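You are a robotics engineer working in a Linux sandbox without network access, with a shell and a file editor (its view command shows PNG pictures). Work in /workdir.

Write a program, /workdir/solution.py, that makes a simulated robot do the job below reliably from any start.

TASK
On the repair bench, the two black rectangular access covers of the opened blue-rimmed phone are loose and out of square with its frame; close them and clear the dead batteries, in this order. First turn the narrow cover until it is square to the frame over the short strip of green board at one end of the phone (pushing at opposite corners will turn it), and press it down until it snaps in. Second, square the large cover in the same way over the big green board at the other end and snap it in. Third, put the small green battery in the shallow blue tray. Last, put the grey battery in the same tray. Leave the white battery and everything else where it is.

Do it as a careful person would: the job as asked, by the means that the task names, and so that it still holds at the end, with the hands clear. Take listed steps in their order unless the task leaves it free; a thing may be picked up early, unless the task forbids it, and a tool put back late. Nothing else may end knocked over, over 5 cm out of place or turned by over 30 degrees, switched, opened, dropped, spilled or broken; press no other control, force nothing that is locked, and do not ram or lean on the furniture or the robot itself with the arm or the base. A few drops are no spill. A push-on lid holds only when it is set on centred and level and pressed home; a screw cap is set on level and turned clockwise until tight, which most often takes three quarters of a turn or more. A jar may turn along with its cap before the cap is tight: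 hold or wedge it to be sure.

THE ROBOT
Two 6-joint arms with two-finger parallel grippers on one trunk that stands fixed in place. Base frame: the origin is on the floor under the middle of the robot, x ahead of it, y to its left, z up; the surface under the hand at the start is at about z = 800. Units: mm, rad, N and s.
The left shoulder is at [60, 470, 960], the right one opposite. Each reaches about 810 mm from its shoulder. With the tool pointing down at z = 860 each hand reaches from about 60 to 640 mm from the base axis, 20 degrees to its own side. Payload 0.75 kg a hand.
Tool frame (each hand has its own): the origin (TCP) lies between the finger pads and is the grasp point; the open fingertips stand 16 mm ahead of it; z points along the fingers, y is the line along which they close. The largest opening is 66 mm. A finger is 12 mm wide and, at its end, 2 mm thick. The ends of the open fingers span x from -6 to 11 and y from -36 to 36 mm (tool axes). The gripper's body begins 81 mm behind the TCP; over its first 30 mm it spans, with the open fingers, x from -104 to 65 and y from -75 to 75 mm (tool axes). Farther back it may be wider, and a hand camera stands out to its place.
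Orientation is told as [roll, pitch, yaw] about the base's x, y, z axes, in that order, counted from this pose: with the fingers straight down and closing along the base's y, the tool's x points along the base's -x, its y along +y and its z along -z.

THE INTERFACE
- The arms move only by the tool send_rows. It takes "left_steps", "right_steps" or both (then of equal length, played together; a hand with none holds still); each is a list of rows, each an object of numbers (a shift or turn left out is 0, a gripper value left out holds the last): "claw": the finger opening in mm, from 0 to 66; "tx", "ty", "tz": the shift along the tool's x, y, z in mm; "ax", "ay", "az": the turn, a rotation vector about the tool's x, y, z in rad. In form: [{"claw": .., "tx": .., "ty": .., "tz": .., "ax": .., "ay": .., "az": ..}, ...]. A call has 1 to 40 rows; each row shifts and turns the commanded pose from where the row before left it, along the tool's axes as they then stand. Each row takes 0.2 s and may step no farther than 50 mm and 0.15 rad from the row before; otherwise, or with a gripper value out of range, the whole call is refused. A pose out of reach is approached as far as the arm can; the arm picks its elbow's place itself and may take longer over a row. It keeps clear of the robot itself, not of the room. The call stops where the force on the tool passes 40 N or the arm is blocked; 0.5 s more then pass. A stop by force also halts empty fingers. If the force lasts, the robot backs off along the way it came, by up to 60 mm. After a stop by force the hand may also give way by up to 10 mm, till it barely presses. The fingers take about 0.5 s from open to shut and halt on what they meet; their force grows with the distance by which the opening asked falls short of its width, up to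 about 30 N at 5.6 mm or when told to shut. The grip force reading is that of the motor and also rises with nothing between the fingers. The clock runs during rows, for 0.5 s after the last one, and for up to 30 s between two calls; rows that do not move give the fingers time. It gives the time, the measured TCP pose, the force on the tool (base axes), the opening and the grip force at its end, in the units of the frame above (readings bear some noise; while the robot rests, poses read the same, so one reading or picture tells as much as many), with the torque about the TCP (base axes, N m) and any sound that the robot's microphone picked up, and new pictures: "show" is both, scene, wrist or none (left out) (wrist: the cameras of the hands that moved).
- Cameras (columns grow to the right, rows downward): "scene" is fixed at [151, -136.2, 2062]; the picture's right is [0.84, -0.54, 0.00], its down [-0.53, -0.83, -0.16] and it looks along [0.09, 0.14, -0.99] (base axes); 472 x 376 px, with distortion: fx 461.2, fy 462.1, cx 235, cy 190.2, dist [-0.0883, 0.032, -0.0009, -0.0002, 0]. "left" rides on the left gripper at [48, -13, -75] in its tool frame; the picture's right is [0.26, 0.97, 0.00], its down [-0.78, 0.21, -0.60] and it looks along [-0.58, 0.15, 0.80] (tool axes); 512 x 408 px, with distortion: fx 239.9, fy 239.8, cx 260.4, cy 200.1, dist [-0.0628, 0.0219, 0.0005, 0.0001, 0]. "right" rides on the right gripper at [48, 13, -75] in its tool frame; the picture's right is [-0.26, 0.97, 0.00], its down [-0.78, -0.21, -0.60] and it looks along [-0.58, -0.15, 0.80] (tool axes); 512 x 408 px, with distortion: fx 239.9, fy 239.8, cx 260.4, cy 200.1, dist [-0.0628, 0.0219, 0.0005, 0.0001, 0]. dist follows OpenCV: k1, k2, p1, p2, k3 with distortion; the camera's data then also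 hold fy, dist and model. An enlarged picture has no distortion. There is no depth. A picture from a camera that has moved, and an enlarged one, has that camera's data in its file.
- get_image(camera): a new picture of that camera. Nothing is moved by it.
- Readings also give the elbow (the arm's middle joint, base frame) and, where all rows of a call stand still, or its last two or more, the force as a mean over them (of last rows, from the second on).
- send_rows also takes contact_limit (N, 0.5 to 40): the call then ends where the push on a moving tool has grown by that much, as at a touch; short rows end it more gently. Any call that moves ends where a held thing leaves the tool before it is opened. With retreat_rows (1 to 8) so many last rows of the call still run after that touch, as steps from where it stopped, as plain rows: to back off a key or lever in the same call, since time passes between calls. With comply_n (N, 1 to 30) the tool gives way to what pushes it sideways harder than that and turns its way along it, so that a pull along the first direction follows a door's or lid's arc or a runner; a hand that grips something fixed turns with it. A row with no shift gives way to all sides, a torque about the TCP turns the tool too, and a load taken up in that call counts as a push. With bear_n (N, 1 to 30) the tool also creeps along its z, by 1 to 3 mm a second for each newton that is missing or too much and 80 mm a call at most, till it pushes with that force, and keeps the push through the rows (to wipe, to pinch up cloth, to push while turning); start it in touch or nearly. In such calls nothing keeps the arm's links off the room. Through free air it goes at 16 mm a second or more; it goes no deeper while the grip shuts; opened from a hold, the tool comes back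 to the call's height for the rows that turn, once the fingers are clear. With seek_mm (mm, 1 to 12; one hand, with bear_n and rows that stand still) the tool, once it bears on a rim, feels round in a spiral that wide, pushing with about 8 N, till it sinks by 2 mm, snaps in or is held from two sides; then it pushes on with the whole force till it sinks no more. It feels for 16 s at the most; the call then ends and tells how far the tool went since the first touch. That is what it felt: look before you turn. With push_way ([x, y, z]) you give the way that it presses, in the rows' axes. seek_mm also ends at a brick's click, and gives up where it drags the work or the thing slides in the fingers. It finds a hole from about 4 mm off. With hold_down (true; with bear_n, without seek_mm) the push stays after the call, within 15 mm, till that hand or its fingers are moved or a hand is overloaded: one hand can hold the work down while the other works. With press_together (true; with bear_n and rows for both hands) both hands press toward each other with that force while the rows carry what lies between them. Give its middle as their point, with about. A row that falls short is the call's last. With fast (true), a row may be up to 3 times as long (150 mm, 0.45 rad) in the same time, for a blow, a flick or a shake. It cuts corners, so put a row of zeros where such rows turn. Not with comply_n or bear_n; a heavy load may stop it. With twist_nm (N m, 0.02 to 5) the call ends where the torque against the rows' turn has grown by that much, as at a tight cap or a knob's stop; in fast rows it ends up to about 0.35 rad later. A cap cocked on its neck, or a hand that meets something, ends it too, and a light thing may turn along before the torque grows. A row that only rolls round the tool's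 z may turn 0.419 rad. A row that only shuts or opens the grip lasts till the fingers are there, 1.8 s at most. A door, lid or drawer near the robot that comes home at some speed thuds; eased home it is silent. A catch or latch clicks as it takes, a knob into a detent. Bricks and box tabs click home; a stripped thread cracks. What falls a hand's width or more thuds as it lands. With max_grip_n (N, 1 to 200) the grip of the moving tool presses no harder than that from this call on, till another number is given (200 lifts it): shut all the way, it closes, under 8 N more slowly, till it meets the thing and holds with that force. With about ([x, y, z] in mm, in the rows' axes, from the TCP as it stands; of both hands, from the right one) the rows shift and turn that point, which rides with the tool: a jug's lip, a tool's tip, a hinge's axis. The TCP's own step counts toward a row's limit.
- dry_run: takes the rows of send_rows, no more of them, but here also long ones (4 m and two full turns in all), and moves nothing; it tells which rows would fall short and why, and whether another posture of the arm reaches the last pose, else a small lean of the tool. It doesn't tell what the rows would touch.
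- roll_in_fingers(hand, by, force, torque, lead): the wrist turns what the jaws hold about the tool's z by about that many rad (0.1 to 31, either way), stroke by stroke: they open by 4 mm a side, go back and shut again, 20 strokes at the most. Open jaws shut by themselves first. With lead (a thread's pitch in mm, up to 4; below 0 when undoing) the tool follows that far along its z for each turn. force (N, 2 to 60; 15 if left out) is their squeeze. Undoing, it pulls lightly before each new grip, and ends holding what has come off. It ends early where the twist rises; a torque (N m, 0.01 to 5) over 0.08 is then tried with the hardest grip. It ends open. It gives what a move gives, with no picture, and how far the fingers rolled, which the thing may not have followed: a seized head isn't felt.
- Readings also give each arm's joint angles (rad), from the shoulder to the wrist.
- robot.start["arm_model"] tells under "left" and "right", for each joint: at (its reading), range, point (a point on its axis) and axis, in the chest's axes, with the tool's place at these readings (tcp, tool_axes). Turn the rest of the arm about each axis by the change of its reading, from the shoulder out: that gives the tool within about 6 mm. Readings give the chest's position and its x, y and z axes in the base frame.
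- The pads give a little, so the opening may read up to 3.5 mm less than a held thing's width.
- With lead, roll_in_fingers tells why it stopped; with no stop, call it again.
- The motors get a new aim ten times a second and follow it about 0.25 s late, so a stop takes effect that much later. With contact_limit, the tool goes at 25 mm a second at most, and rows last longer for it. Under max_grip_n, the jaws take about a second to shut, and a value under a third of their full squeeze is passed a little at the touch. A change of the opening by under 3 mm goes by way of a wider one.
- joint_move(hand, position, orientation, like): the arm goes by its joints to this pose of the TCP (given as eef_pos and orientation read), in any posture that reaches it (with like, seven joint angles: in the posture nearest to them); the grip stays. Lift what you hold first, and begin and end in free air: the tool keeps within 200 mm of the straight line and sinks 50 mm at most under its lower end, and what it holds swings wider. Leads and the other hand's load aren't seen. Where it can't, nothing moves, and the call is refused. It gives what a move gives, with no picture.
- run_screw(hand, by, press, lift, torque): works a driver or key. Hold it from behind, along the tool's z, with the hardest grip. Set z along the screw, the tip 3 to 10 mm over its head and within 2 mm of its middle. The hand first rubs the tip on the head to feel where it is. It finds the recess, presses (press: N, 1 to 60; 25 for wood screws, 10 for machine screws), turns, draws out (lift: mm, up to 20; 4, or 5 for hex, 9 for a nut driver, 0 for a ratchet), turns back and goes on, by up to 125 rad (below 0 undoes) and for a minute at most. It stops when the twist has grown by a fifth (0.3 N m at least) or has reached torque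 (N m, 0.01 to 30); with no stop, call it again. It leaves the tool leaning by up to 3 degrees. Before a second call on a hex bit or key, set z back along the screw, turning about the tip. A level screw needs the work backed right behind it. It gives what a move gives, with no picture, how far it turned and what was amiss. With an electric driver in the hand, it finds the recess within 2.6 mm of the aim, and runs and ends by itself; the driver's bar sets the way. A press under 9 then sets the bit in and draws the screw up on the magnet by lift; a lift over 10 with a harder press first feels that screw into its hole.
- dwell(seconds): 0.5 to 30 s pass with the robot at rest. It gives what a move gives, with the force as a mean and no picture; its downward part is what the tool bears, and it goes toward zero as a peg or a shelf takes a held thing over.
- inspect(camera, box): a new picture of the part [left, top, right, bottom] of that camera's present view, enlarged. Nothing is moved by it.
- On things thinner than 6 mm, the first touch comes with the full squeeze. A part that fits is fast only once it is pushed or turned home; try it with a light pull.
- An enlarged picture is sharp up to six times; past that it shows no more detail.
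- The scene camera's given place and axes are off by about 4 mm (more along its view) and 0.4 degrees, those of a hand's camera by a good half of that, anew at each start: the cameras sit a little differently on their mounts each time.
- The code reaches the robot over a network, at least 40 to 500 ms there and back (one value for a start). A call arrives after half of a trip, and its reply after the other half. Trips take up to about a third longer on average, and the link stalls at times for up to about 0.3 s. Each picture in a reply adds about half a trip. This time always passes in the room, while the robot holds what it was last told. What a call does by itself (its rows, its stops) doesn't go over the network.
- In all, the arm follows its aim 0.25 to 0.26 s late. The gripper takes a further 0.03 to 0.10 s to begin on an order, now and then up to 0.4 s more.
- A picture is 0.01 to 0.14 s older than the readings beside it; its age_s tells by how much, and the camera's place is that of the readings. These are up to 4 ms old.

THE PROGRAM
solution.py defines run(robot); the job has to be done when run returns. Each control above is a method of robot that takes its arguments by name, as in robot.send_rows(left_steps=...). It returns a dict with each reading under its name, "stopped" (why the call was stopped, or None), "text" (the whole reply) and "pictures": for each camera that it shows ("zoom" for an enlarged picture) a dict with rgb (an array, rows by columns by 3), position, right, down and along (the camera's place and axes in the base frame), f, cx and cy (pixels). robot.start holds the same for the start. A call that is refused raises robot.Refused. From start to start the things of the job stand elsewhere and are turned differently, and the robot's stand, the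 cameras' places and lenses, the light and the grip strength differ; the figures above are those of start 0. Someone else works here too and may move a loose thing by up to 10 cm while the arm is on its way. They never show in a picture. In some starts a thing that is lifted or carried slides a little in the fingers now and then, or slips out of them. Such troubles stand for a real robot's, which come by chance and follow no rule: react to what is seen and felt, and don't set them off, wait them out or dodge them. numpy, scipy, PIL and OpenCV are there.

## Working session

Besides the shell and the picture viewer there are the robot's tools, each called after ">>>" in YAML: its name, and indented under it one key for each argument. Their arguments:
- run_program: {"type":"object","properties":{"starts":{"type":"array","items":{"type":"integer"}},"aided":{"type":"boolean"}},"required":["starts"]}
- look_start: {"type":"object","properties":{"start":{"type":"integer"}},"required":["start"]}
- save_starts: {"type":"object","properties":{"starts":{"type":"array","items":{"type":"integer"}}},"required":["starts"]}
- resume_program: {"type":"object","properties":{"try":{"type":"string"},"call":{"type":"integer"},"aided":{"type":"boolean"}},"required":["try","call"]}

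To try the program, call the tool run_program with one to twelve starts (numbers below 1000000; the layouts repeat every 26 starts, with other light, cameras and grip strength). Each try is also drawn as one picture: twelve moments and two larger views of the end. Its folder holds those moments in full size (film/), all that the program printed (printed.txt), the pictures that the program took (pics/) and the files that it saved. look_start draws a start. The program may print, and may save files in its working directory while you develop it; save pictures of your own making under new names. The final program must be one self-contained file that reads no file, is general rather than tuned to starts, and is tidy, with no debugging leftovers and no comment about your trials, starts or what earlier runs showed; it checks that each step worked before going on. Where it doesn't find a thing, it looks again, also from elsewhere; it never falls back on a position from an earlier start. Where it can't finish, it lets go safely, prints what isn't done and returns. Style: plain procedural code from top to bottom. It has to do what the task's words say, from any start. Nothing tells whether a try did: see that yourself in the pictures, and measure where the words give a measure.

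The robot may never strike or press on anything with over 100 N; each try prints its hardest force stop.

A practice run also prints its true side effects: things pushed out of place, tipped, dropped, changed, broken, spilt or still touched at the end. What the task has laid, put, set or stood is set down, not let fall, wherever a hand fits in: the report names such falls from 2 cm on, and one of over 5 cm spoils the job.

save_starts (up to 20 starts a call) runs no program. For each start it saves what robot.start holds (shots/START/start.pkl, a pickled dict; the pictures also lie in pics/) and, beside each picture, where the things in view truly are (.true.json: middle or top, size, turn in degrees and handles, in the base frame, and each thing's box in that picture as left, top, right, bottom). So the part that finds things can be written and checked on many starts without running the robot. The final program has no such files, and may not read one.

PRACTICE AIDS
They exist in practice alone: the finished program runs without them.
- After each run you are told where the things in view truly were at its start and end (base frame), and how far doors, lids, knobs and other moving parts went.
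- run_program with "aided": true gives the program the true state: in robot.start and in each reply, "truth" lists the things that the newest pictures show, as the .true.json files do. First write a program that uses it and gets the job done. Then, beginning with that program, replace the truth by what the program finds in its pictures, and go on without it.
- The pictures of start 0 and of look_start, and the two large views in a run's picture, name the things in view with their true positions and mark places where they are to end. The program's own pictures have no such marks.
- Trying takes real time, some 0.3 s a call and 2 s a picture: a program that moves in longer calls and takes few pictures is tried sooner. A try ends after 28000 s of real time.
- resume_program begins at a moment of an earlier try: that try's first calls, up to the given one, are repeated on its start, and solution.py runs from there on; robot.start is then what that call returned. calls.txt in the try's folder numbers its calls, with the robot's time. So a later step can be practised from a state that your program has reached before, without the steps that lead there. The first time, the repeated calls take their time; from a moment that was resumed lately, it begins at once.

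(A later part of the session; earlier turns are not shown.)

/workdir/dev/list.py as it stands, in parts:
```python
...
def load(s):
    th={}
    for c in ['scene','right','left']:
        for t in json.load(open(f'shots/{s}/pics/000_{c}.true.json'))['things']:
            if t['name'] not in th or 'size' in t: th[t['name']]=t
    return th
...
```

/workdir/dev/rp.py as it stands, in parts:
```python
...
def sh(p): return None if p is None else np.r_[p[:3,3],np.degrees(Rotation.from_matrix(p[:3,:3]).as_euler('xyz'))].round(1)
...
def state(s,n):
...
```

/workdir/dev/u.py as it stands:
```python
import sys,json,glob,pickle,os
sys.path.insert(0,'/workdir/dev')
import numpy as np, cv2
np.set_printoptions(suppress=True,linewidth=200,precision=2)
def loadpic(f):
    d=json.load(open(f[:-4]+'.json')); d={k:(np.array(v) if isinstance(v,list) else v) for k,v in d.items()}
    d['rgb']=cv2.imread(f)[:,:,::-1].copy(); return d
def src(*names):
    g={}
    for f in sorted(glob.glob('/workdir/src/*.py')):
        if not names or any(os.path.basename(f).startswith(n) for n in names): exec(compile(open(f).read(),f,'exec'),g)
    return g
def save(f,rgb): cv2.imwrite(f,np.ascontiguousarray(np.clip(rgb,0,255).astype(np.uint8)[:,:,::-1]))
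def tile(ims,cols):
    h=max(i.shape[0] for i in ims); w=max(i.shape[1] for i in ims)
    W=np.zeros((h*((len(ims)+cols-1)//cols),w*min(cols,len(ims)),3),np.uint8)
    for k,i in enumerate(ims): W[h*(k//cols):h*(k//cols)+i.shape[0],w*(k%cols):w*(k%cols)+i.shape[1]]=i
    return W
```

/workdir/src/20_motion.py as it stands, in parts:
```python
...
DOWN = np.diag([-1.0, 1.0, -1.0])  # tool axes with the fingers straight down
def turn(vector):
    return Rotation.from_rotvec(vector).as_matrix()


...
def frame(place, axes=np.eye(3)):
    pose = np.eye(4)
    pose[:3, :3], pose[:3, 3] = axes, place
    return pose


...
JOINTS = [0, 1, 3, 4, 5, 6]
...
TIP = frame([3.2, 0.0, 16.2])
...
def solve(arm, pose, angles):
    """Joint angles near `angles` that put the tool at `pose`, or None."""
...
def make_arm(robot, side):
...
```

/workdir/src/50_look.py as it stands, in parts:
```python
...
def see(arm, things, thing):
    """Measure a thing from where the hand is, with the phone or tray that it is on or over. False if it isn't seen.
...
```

```bash
cd /workdir && E='s/x/x/' W=200 dev/lg 331 | head -120
```

```text
tips right [5.1 -1 13.8]
tips left [1.9 0.3 19.5]
== narrow cover 0 t 0
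survey 3 (any phone 0.83/1/0.08) (any tray 0.99/1/0.08) (any green 1.00/1/0.11) (any grey 1.00/1/0.08) [([437.2, -75.7, -18.5]), ([285.8, 12.4, 138.8]), ([334.5, 290.6, 137.9]), ([451.1, 117.6, 71.3])
 5 r z861.2 phone 0.87/0.87/0.07 narro 1.00/0.83/0.00 large 0.98/0.50/0.00 rel [0.5 17.4 0 -34.1] base [442.7 -81.6 -19.1] err [-0.8 1 -2.3] 
plan right [0 0 180] [-66 0] [514 496]
 7 r z849.2 phone 0.99/0.79/0.08 narro 1.00/1/0.00 rel [0.9 17.1 0 -34.4] base [443.9 -80.4 -19.2] err [-1.1 1.9 -0.9] 
 9 r z819.3 phone 0.97/0.69/0.10 narro 0.99/1/0.00 rel [0.9 17.1 0 -34.4] base [444.8 -81.8 -19.4] err [-1.3 1.9 -1 ] 
 arrive x3 [-0.1 0.4 0.2] z804.1
 17 r H z823.4 phone 0.91/0.43/0.08 narro 0.99/0.80/0.00 rel [2.1 0.3 19.9 0.3 -0.1 0 ] base [443.3 -82.6 -19.4] err [-0.9 1.9 -1.1] 
 arrive x5 [-0.3 0.3 -0.1] z809.8
 23 r H z809.8 phone 0.86/0.44/0.09 narro 0.98/0.90/0.00 rel [-0.9 1.3 6.3 0.2 0.2 0 ] base [443.6 -82.9 -19.5] err [-0.9 1.9 -1.2] 
 arrive x6 [0.6 -0.3 1.5] z809.8
 30 r H z811.3 phone 0.87/0.43/0.09 narro 0.98/0.91/0.00 rel [0.9 0.1 7.9 -0.1 -0.2 -0.1] base [443.7 -83 -19.5] err [-0.8 1.9 -1.2] 
 arrive x1 [-0.2 -0.1 0.1] z809.8
 32 r H z810.0 phone 0.87/0.42/0.10 narro 0.94/0.91/0.00 rel [-0.2 -0.2 6.5 0.1 0 -0.1] base [443.5 -83 -19.5] err [-0.8 2 -1.3] 
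 37 r z851.2 phone 0.95/0.64/0.07 narro 1.00/1/0.00 rel [0.2 -0.2 0 -0.7] base [443.1 -82 -19.4] err [-1.1 1.9 -1.4] 
 39 r z819.5 phone 0.89/0.63/0.10 narro 1.00/1/0.00 rel [0.2 -0.2 0 -0.7] base [443.5 -82.9 -19.5] err [-1.2 1.9 -1.5] 
 arrive x1 [-0.8 0.4 0.5] z807.8
 press 6 41
 HEARD 42 snap
 45 r z863.2 phone 0.95/0.65/0.08 narro 1.00/1/0.00 rel [0.4 -0.2 0 -0.7] base [442.8 -81.8 -19.4] err [-1 1.9 -1.5] 
== large cover 45 t 106.8
 47 r z860.3 phone 1.00/0.62/0.07 large 0.95/1/0.00 rel [16.4 7.6 3.4 0 0 66.5] base [441.6 -84 -19.5] err [-1 1.6 -1.7] 
plan right [0 -20.6 0 ] [47.2 0 ] [540 574]
 49 r z856.6 phone 0.98/0.20/0.25 large 0.95/1/0.00 rel [16.5 7.3 3.4 0 0 66.5] base [440.9 -84.1 -19.8] err [2.5 1.7 -1.6] 
 51 r z825.6 phone 1.00/0.26/0.08 large 0.95/1/0.00 rel [16.5 7 3.4 0 0 66.1] base [441.7 -84.1 -19.5] err [2.3 1.8 -1.9] 
 arrive x1 [-0.5 -0.1 0.3] z810.6
 57 r H z823.5 phone 1.00/0.32/0.25 large 0.95/1/0.00 rel [1.6 0.2 17.1 0.2 -0.2 0.3] base [441 -84.8 -20 ] err [0.9 1.7 -1.9] 
!! SETBACK 63 the right hand was stopped: row 6 (right hand): the held thing left the tool
 recover 66
 arrive x1 [1.1 -0.7 3.1] z862.9
 arrive x1 [0.3 -0.3 0.6] z866.0
== large cover 68 t 160.4
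 70 r z857.7 phone 1.00/0.78/0.06 large 0.81/0.82/0.00 rel [-1.3 -1 0 2.2] base [440.6 -82.7 -19 ] err [-0.8 1.6 -2 ] 
plan left [0 34.4 180 ] [47.2 0 ] [547 544]
 73 l z857.5 phone 0.95/0.68/0.09 large 0.91/1/0.00 rel [-1.7 -1.4 0 3.1] base [440.5 -81.8 -16.2] err [2 0.8 2.2] 
 75 l z822.7 phone 0.97/0.71/0.09 large 0.85/1/0.00 rel [-1.6 -1.3 0 2.9] base [440.4 -83.1 -16.6] err [1.6 1.1 2.2] 
 arrive x4 [0.4 1.1 -4.3] z812.2
 84 l H z813.6 phone 0.90/0.49/0.09 large 0.78/1/0.00 rel [-5.8 1.7 5.1 1.1 0.7 1.4] base [444.9 -84.8 -18 ] err [1.5 1.1 2.2] 
 arrive x6 [-0 1.5 -3 ] z812.7
 91 l H z809.3 phone 1.00/0.49/0.07 large 0.78/1/0.00 rel [-5.2 0.8 0.8 0.4 0.5 0.1] base [449.4 -85.6 -17.8] err [1.1 1.3 2.3] 
 arrive x6 [0 0.2 -1.7] z812.7
 98 l H z811.0 phone 0.96/0.55/0.07 large 0.76/1/0.00 rel [-6.1 1.2 2.5 0 -0.2 0.4] base [454.2 -88.5 -18.5] err [1 1.2 2.4] 
 arrive x6 [-0 0.7 -3.5] z812.7
 105 l H z809.0 phone 0.97/0.50/0.08 large 0.76/1/0.00 rel [-5 0.6 0.5 0.1 0.2 -0.1] base [459.2 -90 -18.4] err [0.9 1.3 2.4] 
 arrive x6 [-1.1 0.3 -0.4] z812.7
 112 l H z812.2 phone 0.88/0.51/0.08 large 0.76/1/0.00 rel [-6.2 0.3 3.8 0.3 0 0.5] base [463.2 -91.9 -18.9] err [0.8 1.3 2.5] 
 arrive x6 [-0.9 0.4 -3.3] z812.7
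 119 l H z809.3 phone 0.99/0.53/0.08 large 0.76/1/0.00 rel [-5 0.5 0.8 0.1 0.3 -0.1] base [466.8 -93.5 -19.2] err [0.7 1.3 2.5] 
 arrive x6 [0.1 0.7 -3.1] z812.7
 126 l H z809.3 phone 0.98/0.54/0.08 large 0.76/1/0.00 rel [-5 0.5 0.9 0.4 0.1 -0.1] base [471.6 -94.6 -18.9] err [0.5 1.3 2.6] 
 arrive x6 [-0 1.4 -3.2] z812.6
 133 l H z809.5 phone 0.95/0.47/0.09 large 0.77/1/0.00 rel [-4.9 0 1 0.5 0.3 0.2] base [475.9 -95.1 -19.1] err [0.5 1.3 2.6] 
 arrive x6 [-0.6 0.8 -2.9] z812.6
 140 l H z808.3 phone 0.87/0.59/0.08 large 0.64/1/0.00 rel [-4.8 0.6 0 -0.1 3.2 -0.8] base [479.5 -96.4 -18.4] err [-0.9 2 5.8] 
 arrive x6 [0.8 0.3 -2.6] z812.6
 147 l H z809.7 phone 0.82/0.55/0.08 large 0.77/1/0.00 rel [-4.9 0.6 1.3 0.3 0.1 0 ] base [485.4 -98.1 -17.9] err [-2.3 2 5.9] 
 152 l z845.2 (any phone 0.65/0.67/0.08) phone 0.66/0.67/0.08 large 0.99/1/0.00 rel [-3.3 -0.3 0.5 -0.4 5.7 1.2] base [482 -96.3 -17.5] err [-2.3 2 5.9] 
 154 l z830.1 phone 0.87/0.61/0.09 large 1.00/1/0.00 rel [-4 -0.5 2.5 -0.1 6 1.2] base [483.2 -95.4 -17.2] err [-0.1 1.8 6 ] 
!! SETBACK 154 the large cover does not lie in the frame
== large cover 155 t 376.7
 158 r z856.7 phone 0.95/0.64/0.07 large 0.77/0.54/0.00 rel [-5 -1 3.4 0 0 0.4] base [484.2 -96.6 -19.9] err [-3 1.3 -0.9] 
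plan left [0 34.4 180 ] [47.2 0 ] [560 562]
 162 l z863.7 phone 0.84/0.61/0.08 large 0.99/1/0.00 rel [-3.9 -0.5 2 -1 5.8 1 ] base [481.1 -96.8 -17.4] err [-1.8 1.7 6 ] 
 164 l z830.3 phone 0.88/0.61/0.10 large 0.99/1/0.00 rel [-4.1 -0.5 2.7 -0.2 6.2 1.1] base [483.2 -95.3 -17.2] err [0.6 1.5 6.1] 
 arrive x1 [1 0.2 -0.7] z811.5
 170 l H z814.3 phone 0.93/0.54/0.08 large 0.97/1/0.00 rel [-3.1 3.1 6.1 1.8 -0.3 -1.3] base [484.6 -98.9 -17.7] err [0.4 2.4 5 ] 
 arrive x1 [0.4 0.2 -0.9] z812.6
 172 l H z811.7 phone 0.97/0.35/0.09 large 0.97/1/0.00 rel [0.2 0.4 3.6 0.4 -0.3 0 ] base [485 -99.1 -17.9] err [0.4 2.4 5 ] 
 177 l z845.5 phone 0.95/0.59/0.08 large 0.94/1/0.00 rel [0.7 -0.6 0 0.1] base [483.5 -97.1 -17.7] err [0.4 2.4 5 ] 
 179 l z821.9 phone 0.88/0.71/0.08 large 0.88/1/0.00 rel [0.8 -0.5 0 0.2] base [484 -98.3 -18 ] err [0.3 2.2 5.1] 
 HEARD 181 snap
 arrive x1 [0.6 -0.1 -1.2] z812.0
 press 6 181
 185 l z851.2 phone 0.95/0.57/0.08 large 0.98/1/0.00 rel [0.4 -0.5 0 0 ] base [482.2 -96.6 -17.3] err [0.4 2.2 5.1] 
== green battery 185 t 447.8
 187 l z842.6 green 1.00/1/0.06 [292.5 13.9 800 0 0 141.2] err [5.9 -2.2 1.7] 
plan left [0 0 180] [38.5 90 ] [524 501]
 190 l z848.2 green 1.00/1/0.02 [292.9 14.3 800 0 0 141.4] err [5.9 -2.3 1.7] 
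 192 l z814.0 green 1.00/0.97/0.04 [292.4 14.7 800 0 0 141.2] err [6 -2.4 1.7] 
 arrive x4 [0.5 0.4 0.8] z800.5
 201 l H z815.1 (any tray 0.99/0.45/0.05) tray - rel [1.5 39.5 14 -1 -0.1 89.5] base [451.1 117.6 71.3] err [6.1 -2.4 1.7] NOT SEEN
!! SETBACK 201 lost sight of the green battery
== green battery 205 t 495.2
 207 l z853.1 (any tray 1.00/0.60/0.03) tray 1.00/0.60/0.03 green 1.00/1/0.03 rel [6.6 -4.1 3.7 0 0 91.2] base [407.5 129 70.1] err [6 -2.4 1.6] 
== grey battery 207 t 496.6
 209 l z858.4 grey 0.99/1/0.07 [341.3 295.6 800 0 0 139.6] err [5 -2.9 1 ] 
plan left [0 0 90] [22 90] [341 480]
 211 l z852.1 grey 0.84/0.95/0.07 [338.7 293.6 800 0 0 139.6] err [5 -2.8 1 ] 
 213 l z816.9 grey 0.85/1/0.06 [338.1 293.6 800 0 0 139.2] err [4.9 -2.6 1 ] 
 arrive x4 [-0.2 1 1.6] z800.5
!! SETBACK 221 the left hand was stopped: row 11 (left hand): the held thing left the tool
 recover 224
 arrive x1 [-0.4 2.6 4.4] z868.6
 arrive x1 [0.1 -0.3 1.2] z873.0
== grey battery 226 t 545.6
 228 l z863.9 tray 1.00/0.61/0.25 grey 0.95/1/0.04 rel [79.7 71 8.3 11.6 2.8 79.5] base [411.8 129.5 69.8] err [5.5 -2.8 1 ] 
plan left [0 0 90] [22 90] [406 482]
 230 l z857.6 tray 0.98/0.66/0.06 grey 0.79/0.95/0.04 rel [82.3 69.8 9.7 12.7 1.8 79 ] base [403.8 125.2 69.8] err [8.1 -3.3 1.2] 
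 232 l z824.7 tray 1.00/0.52/0.05 grey 0.78/1/0.05 rel [83 69.5 9.4 12.5 1.5 78.8] base [403.3 124.8 69.8] err [8 -3.2 1.2] 
 arrive x2 [-0.3 0.4 -0.2] z809.9
!! SETBACK 238 the left hand was stopped: row 9 (left hand): the held thing left the tool
 recover 241
 arrive x1 [-0.1 2.6 5.3] z866.7
 arrive x1 [-0.7 0.3 -0.6] z872.0
== grey battery 243 t 590.7
 245 l z864.2 tray 1.00/0.56/0.03 grey 0.89/0.97/0.05 rel [53.6 49.4 13 0 0 84.5] base [410.5 129.4 69.9] err [5.6 -2.9 1.3] 
plan left [0 0 90] [22 90] [435 481]
 247 l z859.6 tray 0.96/0.60/0.07 grey 0.66/1/0.05 rel [54.2 50.2 13 0 0 85 ] base [408 125.8 68.9] err [5.9 -3.3 1.4] 
 249 l z828.6 tray 0.91/0.57/0.07 grey 0.73/1/0.05 rel [54.5 50 13 0 0 85 ] base [407.3 125.6 68.7] err [5.5 -3.2 1.5] 
 arrive x4 [0.9 -0.6 0.7] z813.5
 width 3.6 61.000000000000014
!! SETBACK 255 the grey battery is not in the fingers
== grey battery 259 t 631.1
 261 l z862.0 tray 0.95/0.59/0.25 grey - rel [53.5 47.5 3 0 0 85 ] base [432.7 111.7 64 ] err [5.5 -3.1 1.4] NOT SEEN
 263 l z933.2 tray 0.97/0.62/0.03 grey - rel [53.5 47.5 3 0 0 85 ] base [433.1 111 64.6] err [6.1 -3.4 1.3] NOT SEEN
survey 265 (any phone 0.87/1/0.07) (any tray 0.89/1/0.07) (any green 1.00/1/0.11) (any grey -) [([479.3, -92.4, -19.6]), ([427.7, 112.3, 150.5]), ([413.2, 179.8, 149.6]), ([423.3, 107.8, 61.6])]
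 267 l z861.6 tray 0.97/0.58/0.02 grey - rel [58.5 43.1 3 0 0 88 ] base [431.2 110.9 64 ] err [5.8 -3.1 1.3] NOT SEEN
 269 l z933.5 tray 0.97/0.62/0.04 grey - rel [58.5 43.1 3 0 0 88 ] base [432.9 111.2 64.5] err [6.3 -3.3 1.3] NOT SEEN
```

```bash
cd /workdir && cat dev/t2.py; python3 dev/t2.py 331 70 92; E='s/x/x/' W=200 dev/lg 331 | tail -30; ls runs | tail -8
```

```text
from rp import *
s=sys.argv[1]; rec=pickle.load(open(rundir(s)+'/rec.pkl','rb'))
class R: pass
r=R(); r.start=pickle.load(open('shots/0/start.pkl','rb'))
cmd={}
def rd(rep,side): return frame(rep[side+'_eef_pos'],Rotation.from_euler('xyz',rep[side+'_orientation']).as_matrix()@DOWN)
lo,hi=int(sys.argv[2]),int(sys.argv[3])
for i,(n,k,rep) in enumerate(rec,1):
    if n!='send_rows': continue
    side='left' if 'left_steps' in k else 'right'
    if lo<=i<=hi:
        rows=k[side+'_steps']; prev=last[side]
        c=prev
        tot=np.eye(4)
        for w in rows: tot=tot@frame([w['tx'],w['ty'],w['tz']],turn([w['ax'],w['ay'],w['az']]))
        print(i,side[0],len(rows),'cmd',(prev[:3,:3]@tot[:3,3]).round(1),'went',(rd(rep,side)-prev)[:3,3].round(1),'tip',(rd(rep,side)@TIP)[:3,3].round(1),'F',rep[side+'_contact_force'],'w',rep[side+'_grip_width'],rep[side+'_grip_force'],'t',rep['time_s'])
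        if rep['stopped']: print(rep['text'][:700])
    last={x:rd(rep,x) for x in ('left','right')}
71 r 11 cmd [ -90.9 -354.   170.7] went [ -88.9 -351.3  167.2] tip [ 341.8 -418.7 1023.3] F [13.2, 1.7, 4.3] w 66.0 0.0 t 167.1
72 l 38 cmd [ 105.8 -459.4 -171.5] went [ 106.2 -456.6 -173.6] tip [456.8 -38.  859. ] F [-12.1, 18.8, 1.9] w 66.0 0.0 t 175.8
74 l 5 cmd [ -7.6   4.4 -39.7] went [ -5.1   1.7 -34.9] tip [452.3 -35.7 824.6] F [1.2, -2.7, 5.0] w 66.0 0.1 t 178.8
76 l 4 cmd [0. 0. 0.] went [-0.6  0.1 -1.3] tip [451.7 -35.6 823.3] F [0.2, 0.5, 5.1] w 66.0 0.0 t 181.4
77 l 9 cmd [  0.3  -1.  -13.8] went [  0.7  -1.2 -13.1] tip [452.4 -37.  810.2] F [-3.2, 6.2, 4.4] w 66.0 0.0 t 184.3
78 l 9 cmd [-0.3 -0.2  0.5] went [ 0.3 -0.2  0.5] tip [452.7 -37.2 810.7] F [1.5, -0.2, 5.3] w 66.0 0.0 t 187.0
79 l 9 cmd [-0.5 -0.2  0.5] went [-1.3  1.4 -2. ] tip [451.4 -35.8 808.7] F [-8.7, 16.6, 3.5] w 66.0 0.1 t 189.9
80 l 9 cmd [-0.2 -0.6  1.2] went [ 0.  -1.   1.2] tip [451.4 -36.8 809.9] F [-6.3, 12.4, 3.8] w 66.0 0.0 t 192.6
81 l 4 cmd [0. 0. 0.] went [ 0.2 -1.  -0.3] tip [451.6 -38.  809.6] F [-1.0, 2.0, 4.5] w 57.6 32.5 t 199.2
82 l 4 cmd [ 4.1 -7.4 38.9] went [ 1.8 -2.1  8.8] tip [453.4 -40.  818.4] F [8.9, -15.2, -10.0] w 57.6 32.9 t 200.9
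83 l 4 cmd [ 4.1  6.5 -5.2] went [ 2.   5.5 -2.7] tip [455.2 -34.8 815.6] F [12.7, -22.4, -8.5] w 57.6 33.3 t 202.7
85 l 9 cmd [ -0.2   2.8 -32.3] went [ 5.7 -2.9 -2.5] tip [460.8 -38.2 813.2] F [-2.0, 3.4, 4.9] w 57.6 33.3 t 206.7
86 l 9 cmd [-0.2  0.1  0.5] went [ 0.5  0.1 -0.2] tip [461.3 -38.2 813. ] F [1.9, -2.3, 5.2] w 57.6 32.7 t 209.5
87 l 9 cmd [-0.4  0.1  0.4] went [-0.7  0.9  1.4] tip [460.7 -37.2 814.4] F [1.6, -1.1, 5.3] w 57.6 32.7 t 212.3
88 l 9 cmd [-0.2 -0.3  0.1] went [-0.6 -0.7 -1.9] tip [460.  -37.9 812.5] F [-2.0, 3.8, 3.9] w 57.6 33.0 t 215.2
89 l 9 cmd [-0.   0.   0.6] went [ 0.   1.1 -1. ] tip [460.  -36.8 811.5] F [3.4, -4.8, 3.2] w 57.6 32.5 t 218.1
90 l 9 cmd [-0.1 -0.2  0.1] went [0.1 0.3 0.2] tip [460.1 -36.5 811.7] F [3.0, -5.4, 3.0] w 57.6 33.0 t 220.9
92 l 9 cmd [ 4.6 -1.   0.7] went [ 4.1 -2.3  3.5] tip [464.2 -38.9 815.3] F [-0.1, 1.2, 5.1] w 57.6 32.7 t 224.8
 330 r z858.4 (any grey -) grey - [495.2 -96.8 800 0 0 163.9] err [-2.8 1.3 -0.9] NOT SEEN
 332 r z932.4 (any grey -) grey - [495.2 -96.8 800 0 0 163.9] err [-2.8 1.3 -0.9] NOT SEEN
!! SETBACK 332 cannot find the grey battery or the tray
== grey battery 332 t 859.4
 334 r z857.8 (any grey -) grey - [495.2 -96.8 800 0 0 163.9] err [-2.9 1.3 -0.9] NOT SEEN
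 336 r z930.9 (any grey -) grey - [495.2 -96.8 800 0 0 163.9] err [-2.8 1.3 -0.9] NOT SEEN
survey 338 (any phone 0.87/1/0.07) (any tray 0.89/1/0.07) (any green 1.00/1/0.11) (any grey -) [([479.3, -92.4, -19.6]), ([427.7, 112.3, 150.6]), ([495.2, -96.8, 163.9]), ([423.3, 107.8, 61.6])]
 340 r z858.5 (any grey -) grey - [495.2 -96.8 800 0 0 163.9] err [-2.8 1.3 -0.9] NOT SEEN
 342 r z933.5 (any grey -) grey - [495.2 -96.8 800 0 0 163.9] err [-2.8 1.3 -0.9] NOT SEEN
survey 344 (any phone 0.80/0.93/0.06) (any tray 1.00/0.68/0.05) (any green 0.97/1/0.06) (any grey 0.64/1/0.37) [([480.1, -98.5, -19.9]), ([433.2, 107.1, 149.9]), ([740.8, -218.4, -92.6]), ([430 , 108.
 346 r z856.1 (any grey -) grey - [740.8 -218.4 800 0 0 -92.6] err [-2.9 1.3 -0.9] NOT SEEN
 348 r z930.0 (any grey -) grey - [740.8 -218.4 800 0 0 -92.6] err [-2.8 1.3 -0.9] NOT SEEN
survey 351 (any phone 0.92/0.48/0.25) (any tray 0.93/0.98/0.03) (any green 1.00/1/0.05) (any grey 0.66/0.80/0.49) [([496.7, -78.4, -15.6]), ([433.3, 116.3, 154.5]), ([493.3, -122.7, -16 ]), ([432 , 11
 354 r z858.5 (any grey -) grey - [493.3 -122.7 800 0 0 -16 ] err [-2.8 1.3 -0.9] NOT SEEN
 356 r z934.6 (any grey -) grey - [493.3 -122.7 800 0 0 -16 ] err [-2.8 1.3 -0.9] NOT SEEN
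!! SETBACK 356 cannot find the grey battery or the tray
== grey battery 356 t 934.3
 358 r z860.5 (any grey -) grey - [493.3 -122.7 800 0 0 -16 ] err [-2.9 1.3 -0.9] NOT SEEN
 360 r z933.8 (any grey -) grey - [493.3 -122.7 800 0 0 -16 ] err [-2.8 1.3 -0.9] NOT SEEN
survey 362 (any phone 0.87/1/0.08) (any tray 0.89/1/0.07) (any green 1.00/1/0.11) (any grey -) [([479.3, -92.4, -19.6]), ([427.7, 112.3, 150.5]), ([493.3, -122.7, -16 ]), ([423.3, 107.8, 61.6])]
 364 r z857.8 (any grey 0.63/0.63/0.40) grey - [493.3 -122.7 800 0 0 -16 ] err [-2.8 1.3 -0.9] NOT SEEN
 366 r z931.6 (any grey -) grey - [493.3 -122.7 800 0 0 -16 ] err [-2.8 1.3 -0.9] NOT SEEN
survey 368 (any phone 0.78/0.94/0.06) (any tray 1.00/0.69/0.06) (any green 0.97/1/0.05) (any grey -) [([479.9, -98 , -20 ]), ([433.1, 106.9, 149.9]), ([493.3, -122.7, -16 ]), ([430 , 109 , 61.3])]
 370 r z860.4 (any grey -) grey - [493.3 -122.7 800 0 0 -16 ] err [-2.9 1.3 -0.9] NOT SEEN
 372 r z931.5 (any grey -) grey - [493.3 -122.7 800 0 0 -16 ] err [-2.8 1.3 -0.9] NOT SEEN
survey 375 (any phone 0.95/0.50/0.25) (any tray 0.93/0.98/0.04) (any green 1.00/1/0.06) (any grey 0.71/0.71/0.49) [([496.2, -78.6, -15.6]), ([433.6, 115.9, 154.5]), ([493.9, -97.4, -15.9]), ([432.2, 1
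 378 r z859.7 (any grey -) grey - [493.9 -97.4 800 0 0 -15.9] err [-2.8 1.3 -0.9] NOT SEEN
 380 r z932.8 (any grey -) grey - [493.9 -97.4 800 0 0 -15.9] err [-2.8 1.3 -0.9] NOT SEEN
!! SETBACK 380 cannot find the grey battery or the tray
END calls 381 t 1008.3 cpu 225
026_start290
026_start297
027_start313
027_start322
027_start323
027_start324
027_start327
027_start331
```

```bash
cd /workdir && cat dev/rp.py dev/tr.py; python3 dev/rp.py 331:245 331:247 331:249 331:261
```

```text
# replay helper: rebuild the views of a run
from u import *
import time
globals().update(src())
def sh(p): return None if p is None else np.r_[p[:3,3],np.degrees(Rotation.from_matrix(p[:3,:3]).as_euler('xyz'))].round(1)
def rundir(s): return sorted(glob.glob(f'/workdir/runs/*_start{s}'))[-1] if '_' not in str(s) else f'/workdir/runs/{s}'
class Rb:
    def __init__(s,pic): s.pic=pic
    def get_image(s,camera): return {'pictures':{camera:s.pic}}
def state(s,n):
    d=rundir(s)
    for k,b in pickle.load(open(d+'/seen.pkl','rb')):
        if k==n:
            arm,th,name=pickle.loads(b); T=make_things(); arm.setdefault('seen at',np.full(6,9.0))
            if int(os.path.basename(d)[:3])<=26: tp=arm['read']@arm['tip']; note_error(arm,frame(tp[:3,3]+arm['shift'],arm['spin']@tp[:3,:3]))
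            pass
            for k in th: T[k].update(th[k])
            rec=pickle.load(open(d+'/rec.pkl','rb')); i=sum(r[0] in('get_image','inspect') for r in rec[:n])-1
            f=sorted((x for x in glob.glob(d+'/pics/*.png') if '/000_' not in x),key=lambda x:int(os.path.basename(x).split('_')[0])); arm['robot']=Rb(loadpic(f[i]))
            return arm,T,[t for t in T.values() if t['name']==name][0]
def calls(s): return [k for k,b in pickle.load(open(rundir(s)+'/seen.pkl','rb'))]
def draw(view,items,k=2,camera=None):
    pic=view['picture']; im=cv2.resize(pic['rgb'],None,fx=k,fy=k,interpolation=cv2.INTER_CUBIC)
    for t,pose in items:
        pts,px,n=edge_points(pic,inverse(view['pose'] if camera is None else camera)@pose,t['model']); vis=in_view(view,pts[None])[0]
        off,cl=np.where(t['model'][:,6]>0,*(edge_offsets(i,px,n,1.5) for i in shades(pic,t)))
        for p,v,o,c in zip(px,vis,off,cl):
            q=np.round((p+0.5)*k-0.5).astype(int)
            if 0<=q[0]<im.shape[1]-1 and 0<=q[1]<im.shape[0]-1: im[q[1]:q[1]+2,q[0]:q[0]+2]=(0,0,255) if not v else (0,255,0) if c>0.3 and abs(o)<1.05 else (255,0,0)
    return im
if __name__=='__main__':
    ims=[]
    for a in sys.argv[1:]:
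        s,n=a.split(':'); arm,T,t=state(s,int(n)); ok=see(arm,T,t); v=hand_view(arm)
        b=T[t['base']] if t['base'] and rides_on(t,T[t['base']]) else None
        im=draw(v,[(x,x['pose']) for x in (b,t) if x is not None and x['pose'] is not None],k=1.5)
        cv2.putText(im,a,(5,20),0,0.7,(255,255,0),2); ims.append(im[:480]); print(a,ok)
    save("dev/m.png",cv2.resize(tile(ims,2),None,fx=0.8,fy=0.8,interpolation=cv2.INTER_AREA))
# trace the fits of one look
from rp import *
g=see.__globals__; old=g['fit']; L=[]
def f(view,thing,guess,doubt,cd,re):
    r=old(view,thing,guess,doubt,cd,re); d=r['camera']@inverse(view['pose'])
    if len(L)<int(sys.argv[2]): print(len(L),thing['name'][:5],len(re),'cd%.1f'%cd[2],'guess',sh(guess)[[0,1,5]],'->',sh(r['pose'])[[0,1,2,5]],'%.2f/%.2f/%.2f'%(r['match'],r['shown'],r['colour']),'cam z%.1f'%(apply(d,view['pivot'])[2]-view['pivot'][2]),np.degrees(turn_of(d[:3,:3]))[:2].round(1))
    L.append((view,thing,guess,r)); return r
g['fit']=f
s,n=sys.argv[1].split(':'); arm,T,t=state(s,int(n)); print(see(arm,T,t))
ims=[]
for i in map(int,sys.argv[3:]):
    v,th,guess,r=L[i]; ims+= [draw(v,[(th,guess)],k=1.2),draw(dict(v,picture=v['picture']),[(th,r['pose'])],k=1.2,camera=r['camera'])]
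if ims: save('dev/m.png',tile(ims,2))
331:245 True
331:247 True
331:249 True
331:261 False
```

View /workdir/dev/m.png

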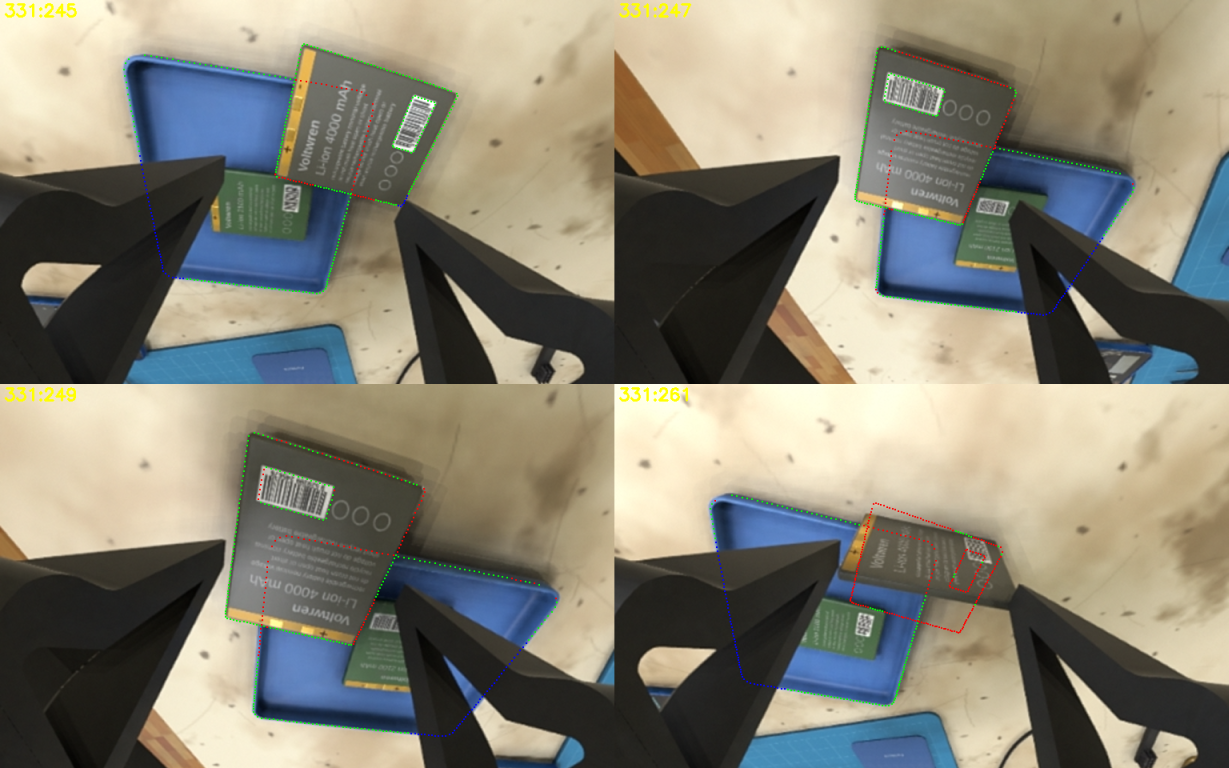

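```bash
cd /workdir && cat > dev/tl.py <<'E'
# trace the loose fits of looks
from rp import *
g=see.__globals__; old=g['fit']
def f(view,thing,guess,doubt,cd,re):
    r=old(view,thing,guess,doubt,cd,re)
    if thing['base']: print('   ',thing['name'][:5],'L' if doubt[2]>1 else 'flat',sh(r['pose']),'%.2f/%.2f/%.2f'%(r['match'],r['shown'],r['colour']))
    return r
g['fit']=f
for a in sys.argv[1:]:
    s,n=a.split(':'); arm,T,t=state(s,int(n)); print(a); see(arm,T,t); print('  =>',sh(t['pose']))
E
python3 dev/tl.py 331:245 331:247 331:249 331:232; cat runs/027_start331/*.txt | grep -i -A12 "truly\|side eff" | head -60; ls runs/027_start331
```

```text
331:245
    grey  L [381.8 181.9 801.4   3.    1.7 154.1] 0.29/1.00/1.34
    grey  L [383.6 182.3 797.7   2.9   3.6 154.2] 0.32/1.00/1.34
    grey  L [379.3 181.8 805.7   4.3   2.5 153.5] 0.28/1.00/1.32
    grey  L [383.9 199.  806.1  -3.6   0.2 154.5] 0.75/0.97/0.06
    grey  L [380.7 190.2 797.2  -4.5   5.1  64.1] 0.37/1.00/0.33
    grey  L [ 393.1  203.9  802.5    0.7    0.4 -115.7] 0.50/0.95/0.33
    grey  L [382.4 196.6 813.7   1.    0.5 154.4] 0.88/0.97/0.04
    grey  L [406.2 132.  806.4   0.9  -3.9 160.2] 0.45/0.82/0.25
    grey  L [ 392.7  203.3  806.1    0.8   -4.4 -115.8] 0.51/0.94/0.32
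    grey  L [384.  199.  805.5   4.2  -0.3 -25.5] 0.58/0.97/0.40
    grey  L [ 380.   190.6  798.3    6.    -6.  -116.3] 0.39/1.00/0.39
    grey  L [393.1 203.9 802.6  -0.8  -0.1  64.3] 0.50/0.95/0.45
    grey  L [382.5 196.6 813.   -0.6  -0.6 -25.6] 0.70/0.97/0.40
    grey  L [402.7 132.4 809.4  -0.1   1.  -18.9] 0.52/0.68/0.59
    grey  L [392.7 203.4 805.5  -0.9   3.7  64.2] 0.49/0.94/0.45
    grey  flat [382.5 196.6 813.    0.    0.  154.4] 0.89/0.97/0.05
  => [382.5 196.6 813.    0.    0.  154.4]
331:247
    grey  L [380.9 194.8 813.9   0.4   1.1 154.3] 0.70/1.00/0.05
    grey  L [380.8 194.7 813.6   0.6   1.1 154.2] 0.70/1.00/0.04
    grey  L [380.9 194.8 814.1   0.2   1.2 154.3] 0.69/1.00/0.05
    grey  L [390.7 205.  801.1   0.3   2.7  64.5] 0.47/1.00/0.49
    grey  L [ 427.4  125.3  802.9    0.5   -1.3 -109. ] 0.51/0.77/1.38
    grey  L [377.7 178.2 801.3   1.1  -8.2  63. ] 0.53/1.00/0.52
    grey  L [380.7 194.6 813.4   0.8   0.9 154.2] 0.70/1.00/0.04
    grey  L [428.2 148.  807.   -0.3   0.7 160.1] 0.42/0.82/0.79
    grey  L [ 427.4  128.2  807.3    1.2    1.4 -108.4] 0.52/0.77/1.40
    grey  L [ 390.8  205.   801.6   -0.6   -1.9 -115.6] 0.45/1.00/0.29
    grey  L [427.4 125.3 802.9  -0.5   1.4  71. ] 0.63/0.63/0.64
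    grey  L [ 377.2  177.7  799.6   -0.8    6.9 -116.7] 0.52/1.00/0.65
    grey  L [380.8 194.5 813.5   0.4  -0.5 -26. ] 0.50/1.00/0.41
    grey  L [428.2 147.9 806.7   0.1  -1.  -19.9] 0.53/0.62/0.83
    grey  L [427.4 128.2 807.2  -1.2  -1.4  71.6] 0.61/0.63/0.65
    grey  flat [380.7 194.4 813.    0.    0.  154. ] 0.66/1.00/0.05
  => [380.7 194.4 813.    0.    0.  154. ]
331:249
    grey  L [380.5 194.6 812.9   1.1   1.1 154. ] 0.79/1.00/0.04
    grey  L [380.4 194.6 812.8   1.2   1.  154. ] 0.81/1.00/0.04
    grey  L [381.7 196.6 814.1   4.3   1.5 154.5] 0.60/1.00/0.06
    grey  flat [380.6 194.6 813.    0.    0.  153.7] 0.73/1.00/0.05
  => [380.6 194.6 813.    0.    0.  153.7]
331:232
    grey  L [366.8 226.7 809.4  12.5   1.5 148.5] 0.78/1.00/0.05
    grey  L [366.8 226.7 809.4  12.5   1.5 148.5] 0.78/1.00/0.05
    grey  L [366.8 226.8 809.4  12.5   1.5 148.5] 0.78/1.00/0.05
    grey  L [370.4 233.5 803.6   1.8  -0.4 146.8] 0.36/1.00/0.52
    grey  L [357.7 204.4 799.1  -0.    3.1  56.9] 0.45/1.00/0.54
    grey  L [426.9 147.3 803.2  -0.7   1.9 159.7] 0.56/0.41/0.25
    grey  L [370.8 233.8 804.5   1.2  -0.7 146.8] 0.37/1.00/0.52
    grey  L [361.2 218.8 806.6  -1.2  -0.1 -33.2] 0.54/1.00/0.40
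    grey  L [425.4 153.1 809.2  -0.6   1.5 159.7] 0.53/0.41/0.25
    grey  L [369.6 232.4 803.   -0.3   0.9 -33.3] 0.43/1.00/0.14
    grey  L [ 357.5  203.3  802.6   -0.7    5.9 -124.2] 0.57/0.97/0.47
    grey  L [426.9 147.3 803.2   0.8  -1.9 -20.2] 0.63/0.36/0.97
    grey  L [370.3 233.1 804.5   0.6   1.3 -33.5] 0.42/1.00/0.16
    grey  L [361.1 218.7 806.6   1.1   0.1 146.8] 0.53/1.00/0.05
    grey  L [425.4 153.1 809.2   0.5  -1.5 -20.3] 0.58/0.36/0.99
  => [366.8 226.7 809.4  12.5   1.5 148.5]
calls.txt
film
film.png
log.txt
pics
printed.txt
rec.pkl
seen.pkl
solution.py
```

```bash
cd /workdir && python3 dev/t2.py 331 246 260;  python3 dev/t2.py 331 185 204; python3 dev/t2.py 331 214 222
```

```text
246 l 17 cmd [-2.2 21.5  8.1] went [-3.6 20.5 -5. ] tip [385.  194.7 857.1] F [13.1, -12.3, -3.3] w 66.0 0.0 t 604.2
248 l 5 cmd [ -5.2   1.6 -47.2] went [  0.   -1.  -30.7] tip [385.2 193.8 826.4] F [1.2, -0.7, 6.5] w 66.0 0.1 t 608.7
250 l 4 cmd [0. 0. 0.] went [-0.6  0.5 -1.2] tip [384.6 194.3 825.2] F [-0.7, -0.6, 6.0] w 66.0 0.0 t 611.6
251 l 9 cmd [ -0.1   0.3 -13.7] went [  0.5   0.2 -12.6] tip [385.  194.4 812.6] F [-0.5, 0.3, 5.9] w 66.0 0.0 t 614.3
252 l 9 cmd [-0.3 -0.1 -0.4] went [-0.3 -0.4 -0.5] tip [384.8 194.  812.1] F [1.6, 0.0, 8.1] w 66.0 0.1 t 617.1
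253 l 9 cmd [-0.3  0.1 -0.2] went [-1.   0.9  0.2] tip [383.8 194.9 812.3] F [1.8, -0.9, 7.0] w 66.0 0.0 t 619.8
254 l 9 cmd [ 0.1 -0.2 -0.4] went [ 1.  -1.3 -0.3] tip [384.8 193.7 812. ] F [0.9, -0.9, 7.9] w 66.0 0.1 t 622.6
255 l 4 cmd [0. 0. 0.] went [ 0.1 -0.2 -0.3] tip [384.9 193.5 811.7] F [-0.8, 2.2, 6.7] w 3.6 33.1 t 624.7
256 l 2 cmd [ 0.7 -0.5 -6.6] went [ 0.9 -0.9 -0.1] tip [385.8 192.5 811.6] F [-5.6, 6.6, 17.3] w 3.6 32.8 t 626.0
257 l 4 cmd [0. 0. 0.] went [ 2.  -1.9 -0.2] tip [388.1 190.4 811.4] F [4.2, -3.7, 16.0] w 9.0 0.0 t 627.9
258 l 4 cmd [10.3 -8.3 48.7] went [ 2.7 -1.9 20.2] tip [390.8 188.6 831.6] F [1.7, -1.1, -8.9] w 9.1 0.0 t 629.6
259 l 3 cmd [-0.2  0.1 28.5] went [-0.3  0.5 29.6] tip [390.7 189.  861.2] F [1.6, -1.2, -7.2] w 65.7 0.0 t 631.1
260 l 16 cmd [ -2.4   4.1 -17.6] went [ 0.2  1.7 -1.2] tip [386.2 189.5 859.8] F [-8.3, 8.8, -0.3] w 65.7 0.1 t 635.3
186 l 36 cmd [-201.8   60.9  -15. ] went [-197.6   59.9   -8.4] tip [287.5  13.1 839.9] F [9.6, -19.3, -3.4] w 65.7 0.0 t 457.1
188 l 2 cmd [ 4.6 -3.2 15.4] went [ 2.4  0.5 10.9] tip [290.1  13.9 850.8] F [1.0, -1.0, -8.6] w 65.7 0.0 t 460.8
189 l 3 cmd [  6.7   2.2 -29. ] went [ 7.9 -3.1 -5.4] tip [297.1  11.4 845.6] F [-8.0, 17.5, -0.1] w 65.7 0.0 t 462.3
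191 l 5 cmd [ -1.5   6.  -39.8] went [ -0.1   3.6 -34.3] tip [296.9  15.1 811.3] F [0.0, -1.6, 5.3] w 65.7 0.2 t 464.8
193 l 4 cmd [0. 0. 0.] went [-0.2  0.6 -1.4] tip [296.7  15.8 809.9] F [0.8, -1.0, 5.0] w 65.7 0.0 t 467.2
194 l 9 cmd [ -2.3  -0.4 -14.2] went [ -0.1  -0.2 -11.5] tip [296.4  15.4 798.4] F [2.5, -2.5, 11.6] w 65.6 0.0 t 470.0
195 l 9 cmd [-0.1 -0.3 -0.2] went [-0.3 -1.3  0. ] tip [296.1  14.1 798.4] F [0.2, 1.7, 11.3] w 65.7 0.0 t 472.7
196 l 9 cmd [-0.1  0.1 -0.2] went [0.3 0.2 0.1] tip [296.4  14.3 798.5] F [6.0, -8.2, 12.9] w 65.6 0.0 t 475.5
197 l 9 cmd [-0.2  0.1 -0.2] went [-1.6 -0.3 -0.1] tip [294.7  14.  798.4] F [2.7, -3.7, 12.5] w 65.6 0.0 t 478.3
198 l 4 cmd [0. 0. 0.] went [-0.6 -1.1 -0.1] tip [294.2  12.9 798.3] F [2.2, -6.7, 12.6] w 59.0 32.9 t 480.2
199 l 7 cmd [ 6.4 -7.8 45.4] went [ 4.1 -0.5 15.3] tip [298.5  12.7 813.6] F [0.6, 0.3, -8.3] w 59.0 32.9 t 482.6
200 l 14 cmd [119.2 122.2  -3.5] went [118.1 118.5  -1.3] tip [415.8 130.2 812.3] F [14.3, -16.4, -5.4] w 59.0 33.1 t 486.4
202 l 3 cmd [ -4.2   4.9 -29.4] went [-0.4  1.1 -7.7] tip [415.4 131.3 804.6] F [-2.6, 2.1, 4.6] w 59.0 33.1 t 489.9
203 l 4 cmd [0. 0. 0.] went [ 0.7 -0.5 -1.5] tip [416.2 130.7 803.1] F [-2.8, 1.0, 3.8] w 65.0 0.6 t 491.8
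204 l 5 cmd [ 8.3 -5.  40.3] went [ 3.4 -0.1 17.9] tip [419.7 130.8 821. ] F [0.3, 0.2, -8.1] w 65.0 0.1 t 493.8
214 l 4 cmd [0. 0. 0.] went [-0.7  0.2 -1. ] tip [341.7 293.7 814.3] F [0.0, 0.9, 5.4] w 65.0 0.2 t 516.2
215 l 9 cmd [ -0.9  -0.4 -13.8] went [ -0.3  -0.9 -13.5] tip [341.4 292.6 800.8] F [0.6, -0.6, 6.7] w 65.0 0.0 t 519.1
216 l 9 cmd [ 0.5  0.4 -0.2] went [ 0.8 -0.1  0.9] tip [342.  292.5 801.7] F [2.4, -0.1, 7.2] w 65.0 0.2 t 521.8
217 l 9 cmd [ 0.2  0.3 -0.5] went [-0.1  2.1 -1.6] tip [341.9 294.7 800.1] F [1.4, -0.1, 5.7] w 65.0 0.1 t 524.5
218 l 9 cmd [ 0.3 -0.1 -0.2] went [-0.2 -0.4  0.4] tip [341.6 294.3 800.5] F [-1.1, 1.7, 6.6] w 65.0 0.1 t 527.3
219 l 4 cmd [0. 0. 0.] went [ 0.4 -0.5 -0.6] tip [342.1 293.8 799.9] F [3.5, -1.2, 10.8] w 60.0 33.1 t 529.2
220 l 6 cmd [10.  -5.1 39. ] went [ 4.  -1.2 23.8] tip [346.3 292.7 823.8] F [0.5, -0.6, -11.0] w 60.0 32.7 t 531.5
221 l 14 cmd [  44.8 -155.3  -18. ] went [ 28.4 -87.5  -6.7] tip [374.1 205.7 817.1] F [10.3, -10.2, -1.5] w 0.0 25.2 t 534.6
time_s: 534.6
left_eef_pos: [372.0, 201.9, 833.0]
left_orientation: [0.0, 0.07, -2.073]
left_contact_force: [10.3, -10.2, -1.5]
left_moment: [0.18, 0.16, 0.05]
left_grip_width: 0.0
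left_grip_force: 25.2
left_joint angles: [0.744, 0.41, 0.0, 1.801, -0.086, 0.949, -1.281]
left_elbow: [188.9, 353.4, 1211.2]
right_eef_pos: [342.0, -420.2, 1042.4]
right_orientation: [-0.001, -0.009, 0.002]
right_contact_force: [0.0, -0.4, -0.7]
right_moment: [-0.01, 0.0, -0.02]
right_grip_width: 66.0
right_grip_force: 0.0
right_joint angles: [0.176, -0.243, 0.0, 1.892, -0.003, 1.484, 0.175]
right_elbow: [46.3, -472.7, 1264.8]
left joints allow a turn about the tool's z of: [1.745, -4.363]
chest position: [0.2, -0
222 l 4 cmd [0. 0. 0.] went [0.9 1.7 0.4] tip [375.1 207.5 817.5] F [11.0, -9.3, -2.0] w 6.2 0.5 t 536.6
```

```bash
cd /workdir && cat dev/u.py | head -30; cat > dev/lag.py <<'E'
from rp import *
import sys
class R: pass
rows_=[]
for d in sorted(glob.glob('runs/02[3-9]*')+glob.glob('runs/03*')):
    if not os.path.exists(d+'/rec.pkl'): continue
    rec=pickle.load(open(d+'/rec.pkl','rb'))
    if len(rec)<30: continue
    s=int(d.split('start')[1])
    r=R(); r.start=pickle.load(open('shots/0/start.pkl','rb'))
    first=[rep for n,k,rep in rec if 'chest position' in rep]
    if not first: continue
    first=first[0]
    arms={x:make_arm(r,x) for x in('left','right')}
    rd=lambda rep,side: frame(rep[side+'_eef_pos'],Rotation.from_euler('xyz',rep[side+'_orientation']).as_matrix()@DOWN)
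    cmd={}; 
    # start pose: from the first reply in which that arm has not moved
    for x in arms:
        for n,k,rep in rec:
            if n=='send_rows' and x+'_steps' in k: break
            if x+'_eef_pos' in rep: cmd[x]=rd(rep,x); arms[x]['angles']=np.array(rep[x+'_joint angles'])[JOINTS]; break
    prev={x:arms[x]['angles'] for x in arms}
    for i,(n,k,rep) in enumerate(rec,1):
        if n!='send_rows': continue
        x='left' if 'left_steps' in k else 'right'
        if x not in cmd: continue
        if rep['stopped']: del cmd[x]; continue
        a=arms[x]; path=[solve(a,cmd[x],prev[x])]
        for w in k[x+'_steps']:
            cmd[x]=cmd[x]@frame([w['tx'],w['ty'],w['tz']],turn([w['ax'],w['ay'],w['az']])); path.append(solve(a,cmd[x],path[-1]))
            if path[-1] is None: break
        if path[-1] is None: del cmd[x]; continue
        q=solve(a,rd(rep,x),np.array(rep[x+'_joint angles'])[JOINTS])
        path=np.array(path); dq=np.diff(path,axis=0)
        rows_.append((d[5:],x,i,q,path[-1]-q,dq[-1],dq[-3:].sum(0),(rd(rep,x)@TIP)[2,3],len(dq),q-prev[x],rep[x+'_grip_force'])); prev[x]=q
pickle.dump(rows_,open('dev/LAG.pkl','wb')); print(len(rows_))
E
python3 dev/lag.py
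```

```text
import sys,json,glob,pickle,os
sys.path.insert(0,'/workdir/dev')
import numpy as np, cv2
np.set_printoptions(suppress=True,linewidth=200,precision=2)
def loadpic(f):
    d=json.load(open(f[:-4]+'.json')); d={k:(np.array(v) if isinstance(v,list) else v) for k,v in d.items()}
    d['rgb']=cv2.imread(f)[:,:,::-1].copy(); return d
def src(*names):
    g={}
    for f in sorted(glob.glob('/workdir/src/*.py')):
        if not names or any(os.path.basename(f).startswith(n) for n in names): exec(compile(open(f).read(),f,'exec'),g)
    return g
def save(f,rgb): cv2.imwrite(f,np.ascontiguousarray(np.clip(rgb,0,255).astype(np.uint8)[:,:,::-1]))
def tile(ims,cols):
    h=max(i.shape[0] for i in ims); w=max(i.shape[1] for i in ims)
    W=np.zeros((h*((len(ims)+cols-1)//cols),w*min(cols,len(ims)),3),np.uint8)
    for k,i in enumerate(ims): W[h*(k//cols):h*(k//cols)+i.shape[0],w*(k%cols):w*(k%cols)+i.shape[1]]=i
    return W
572
```

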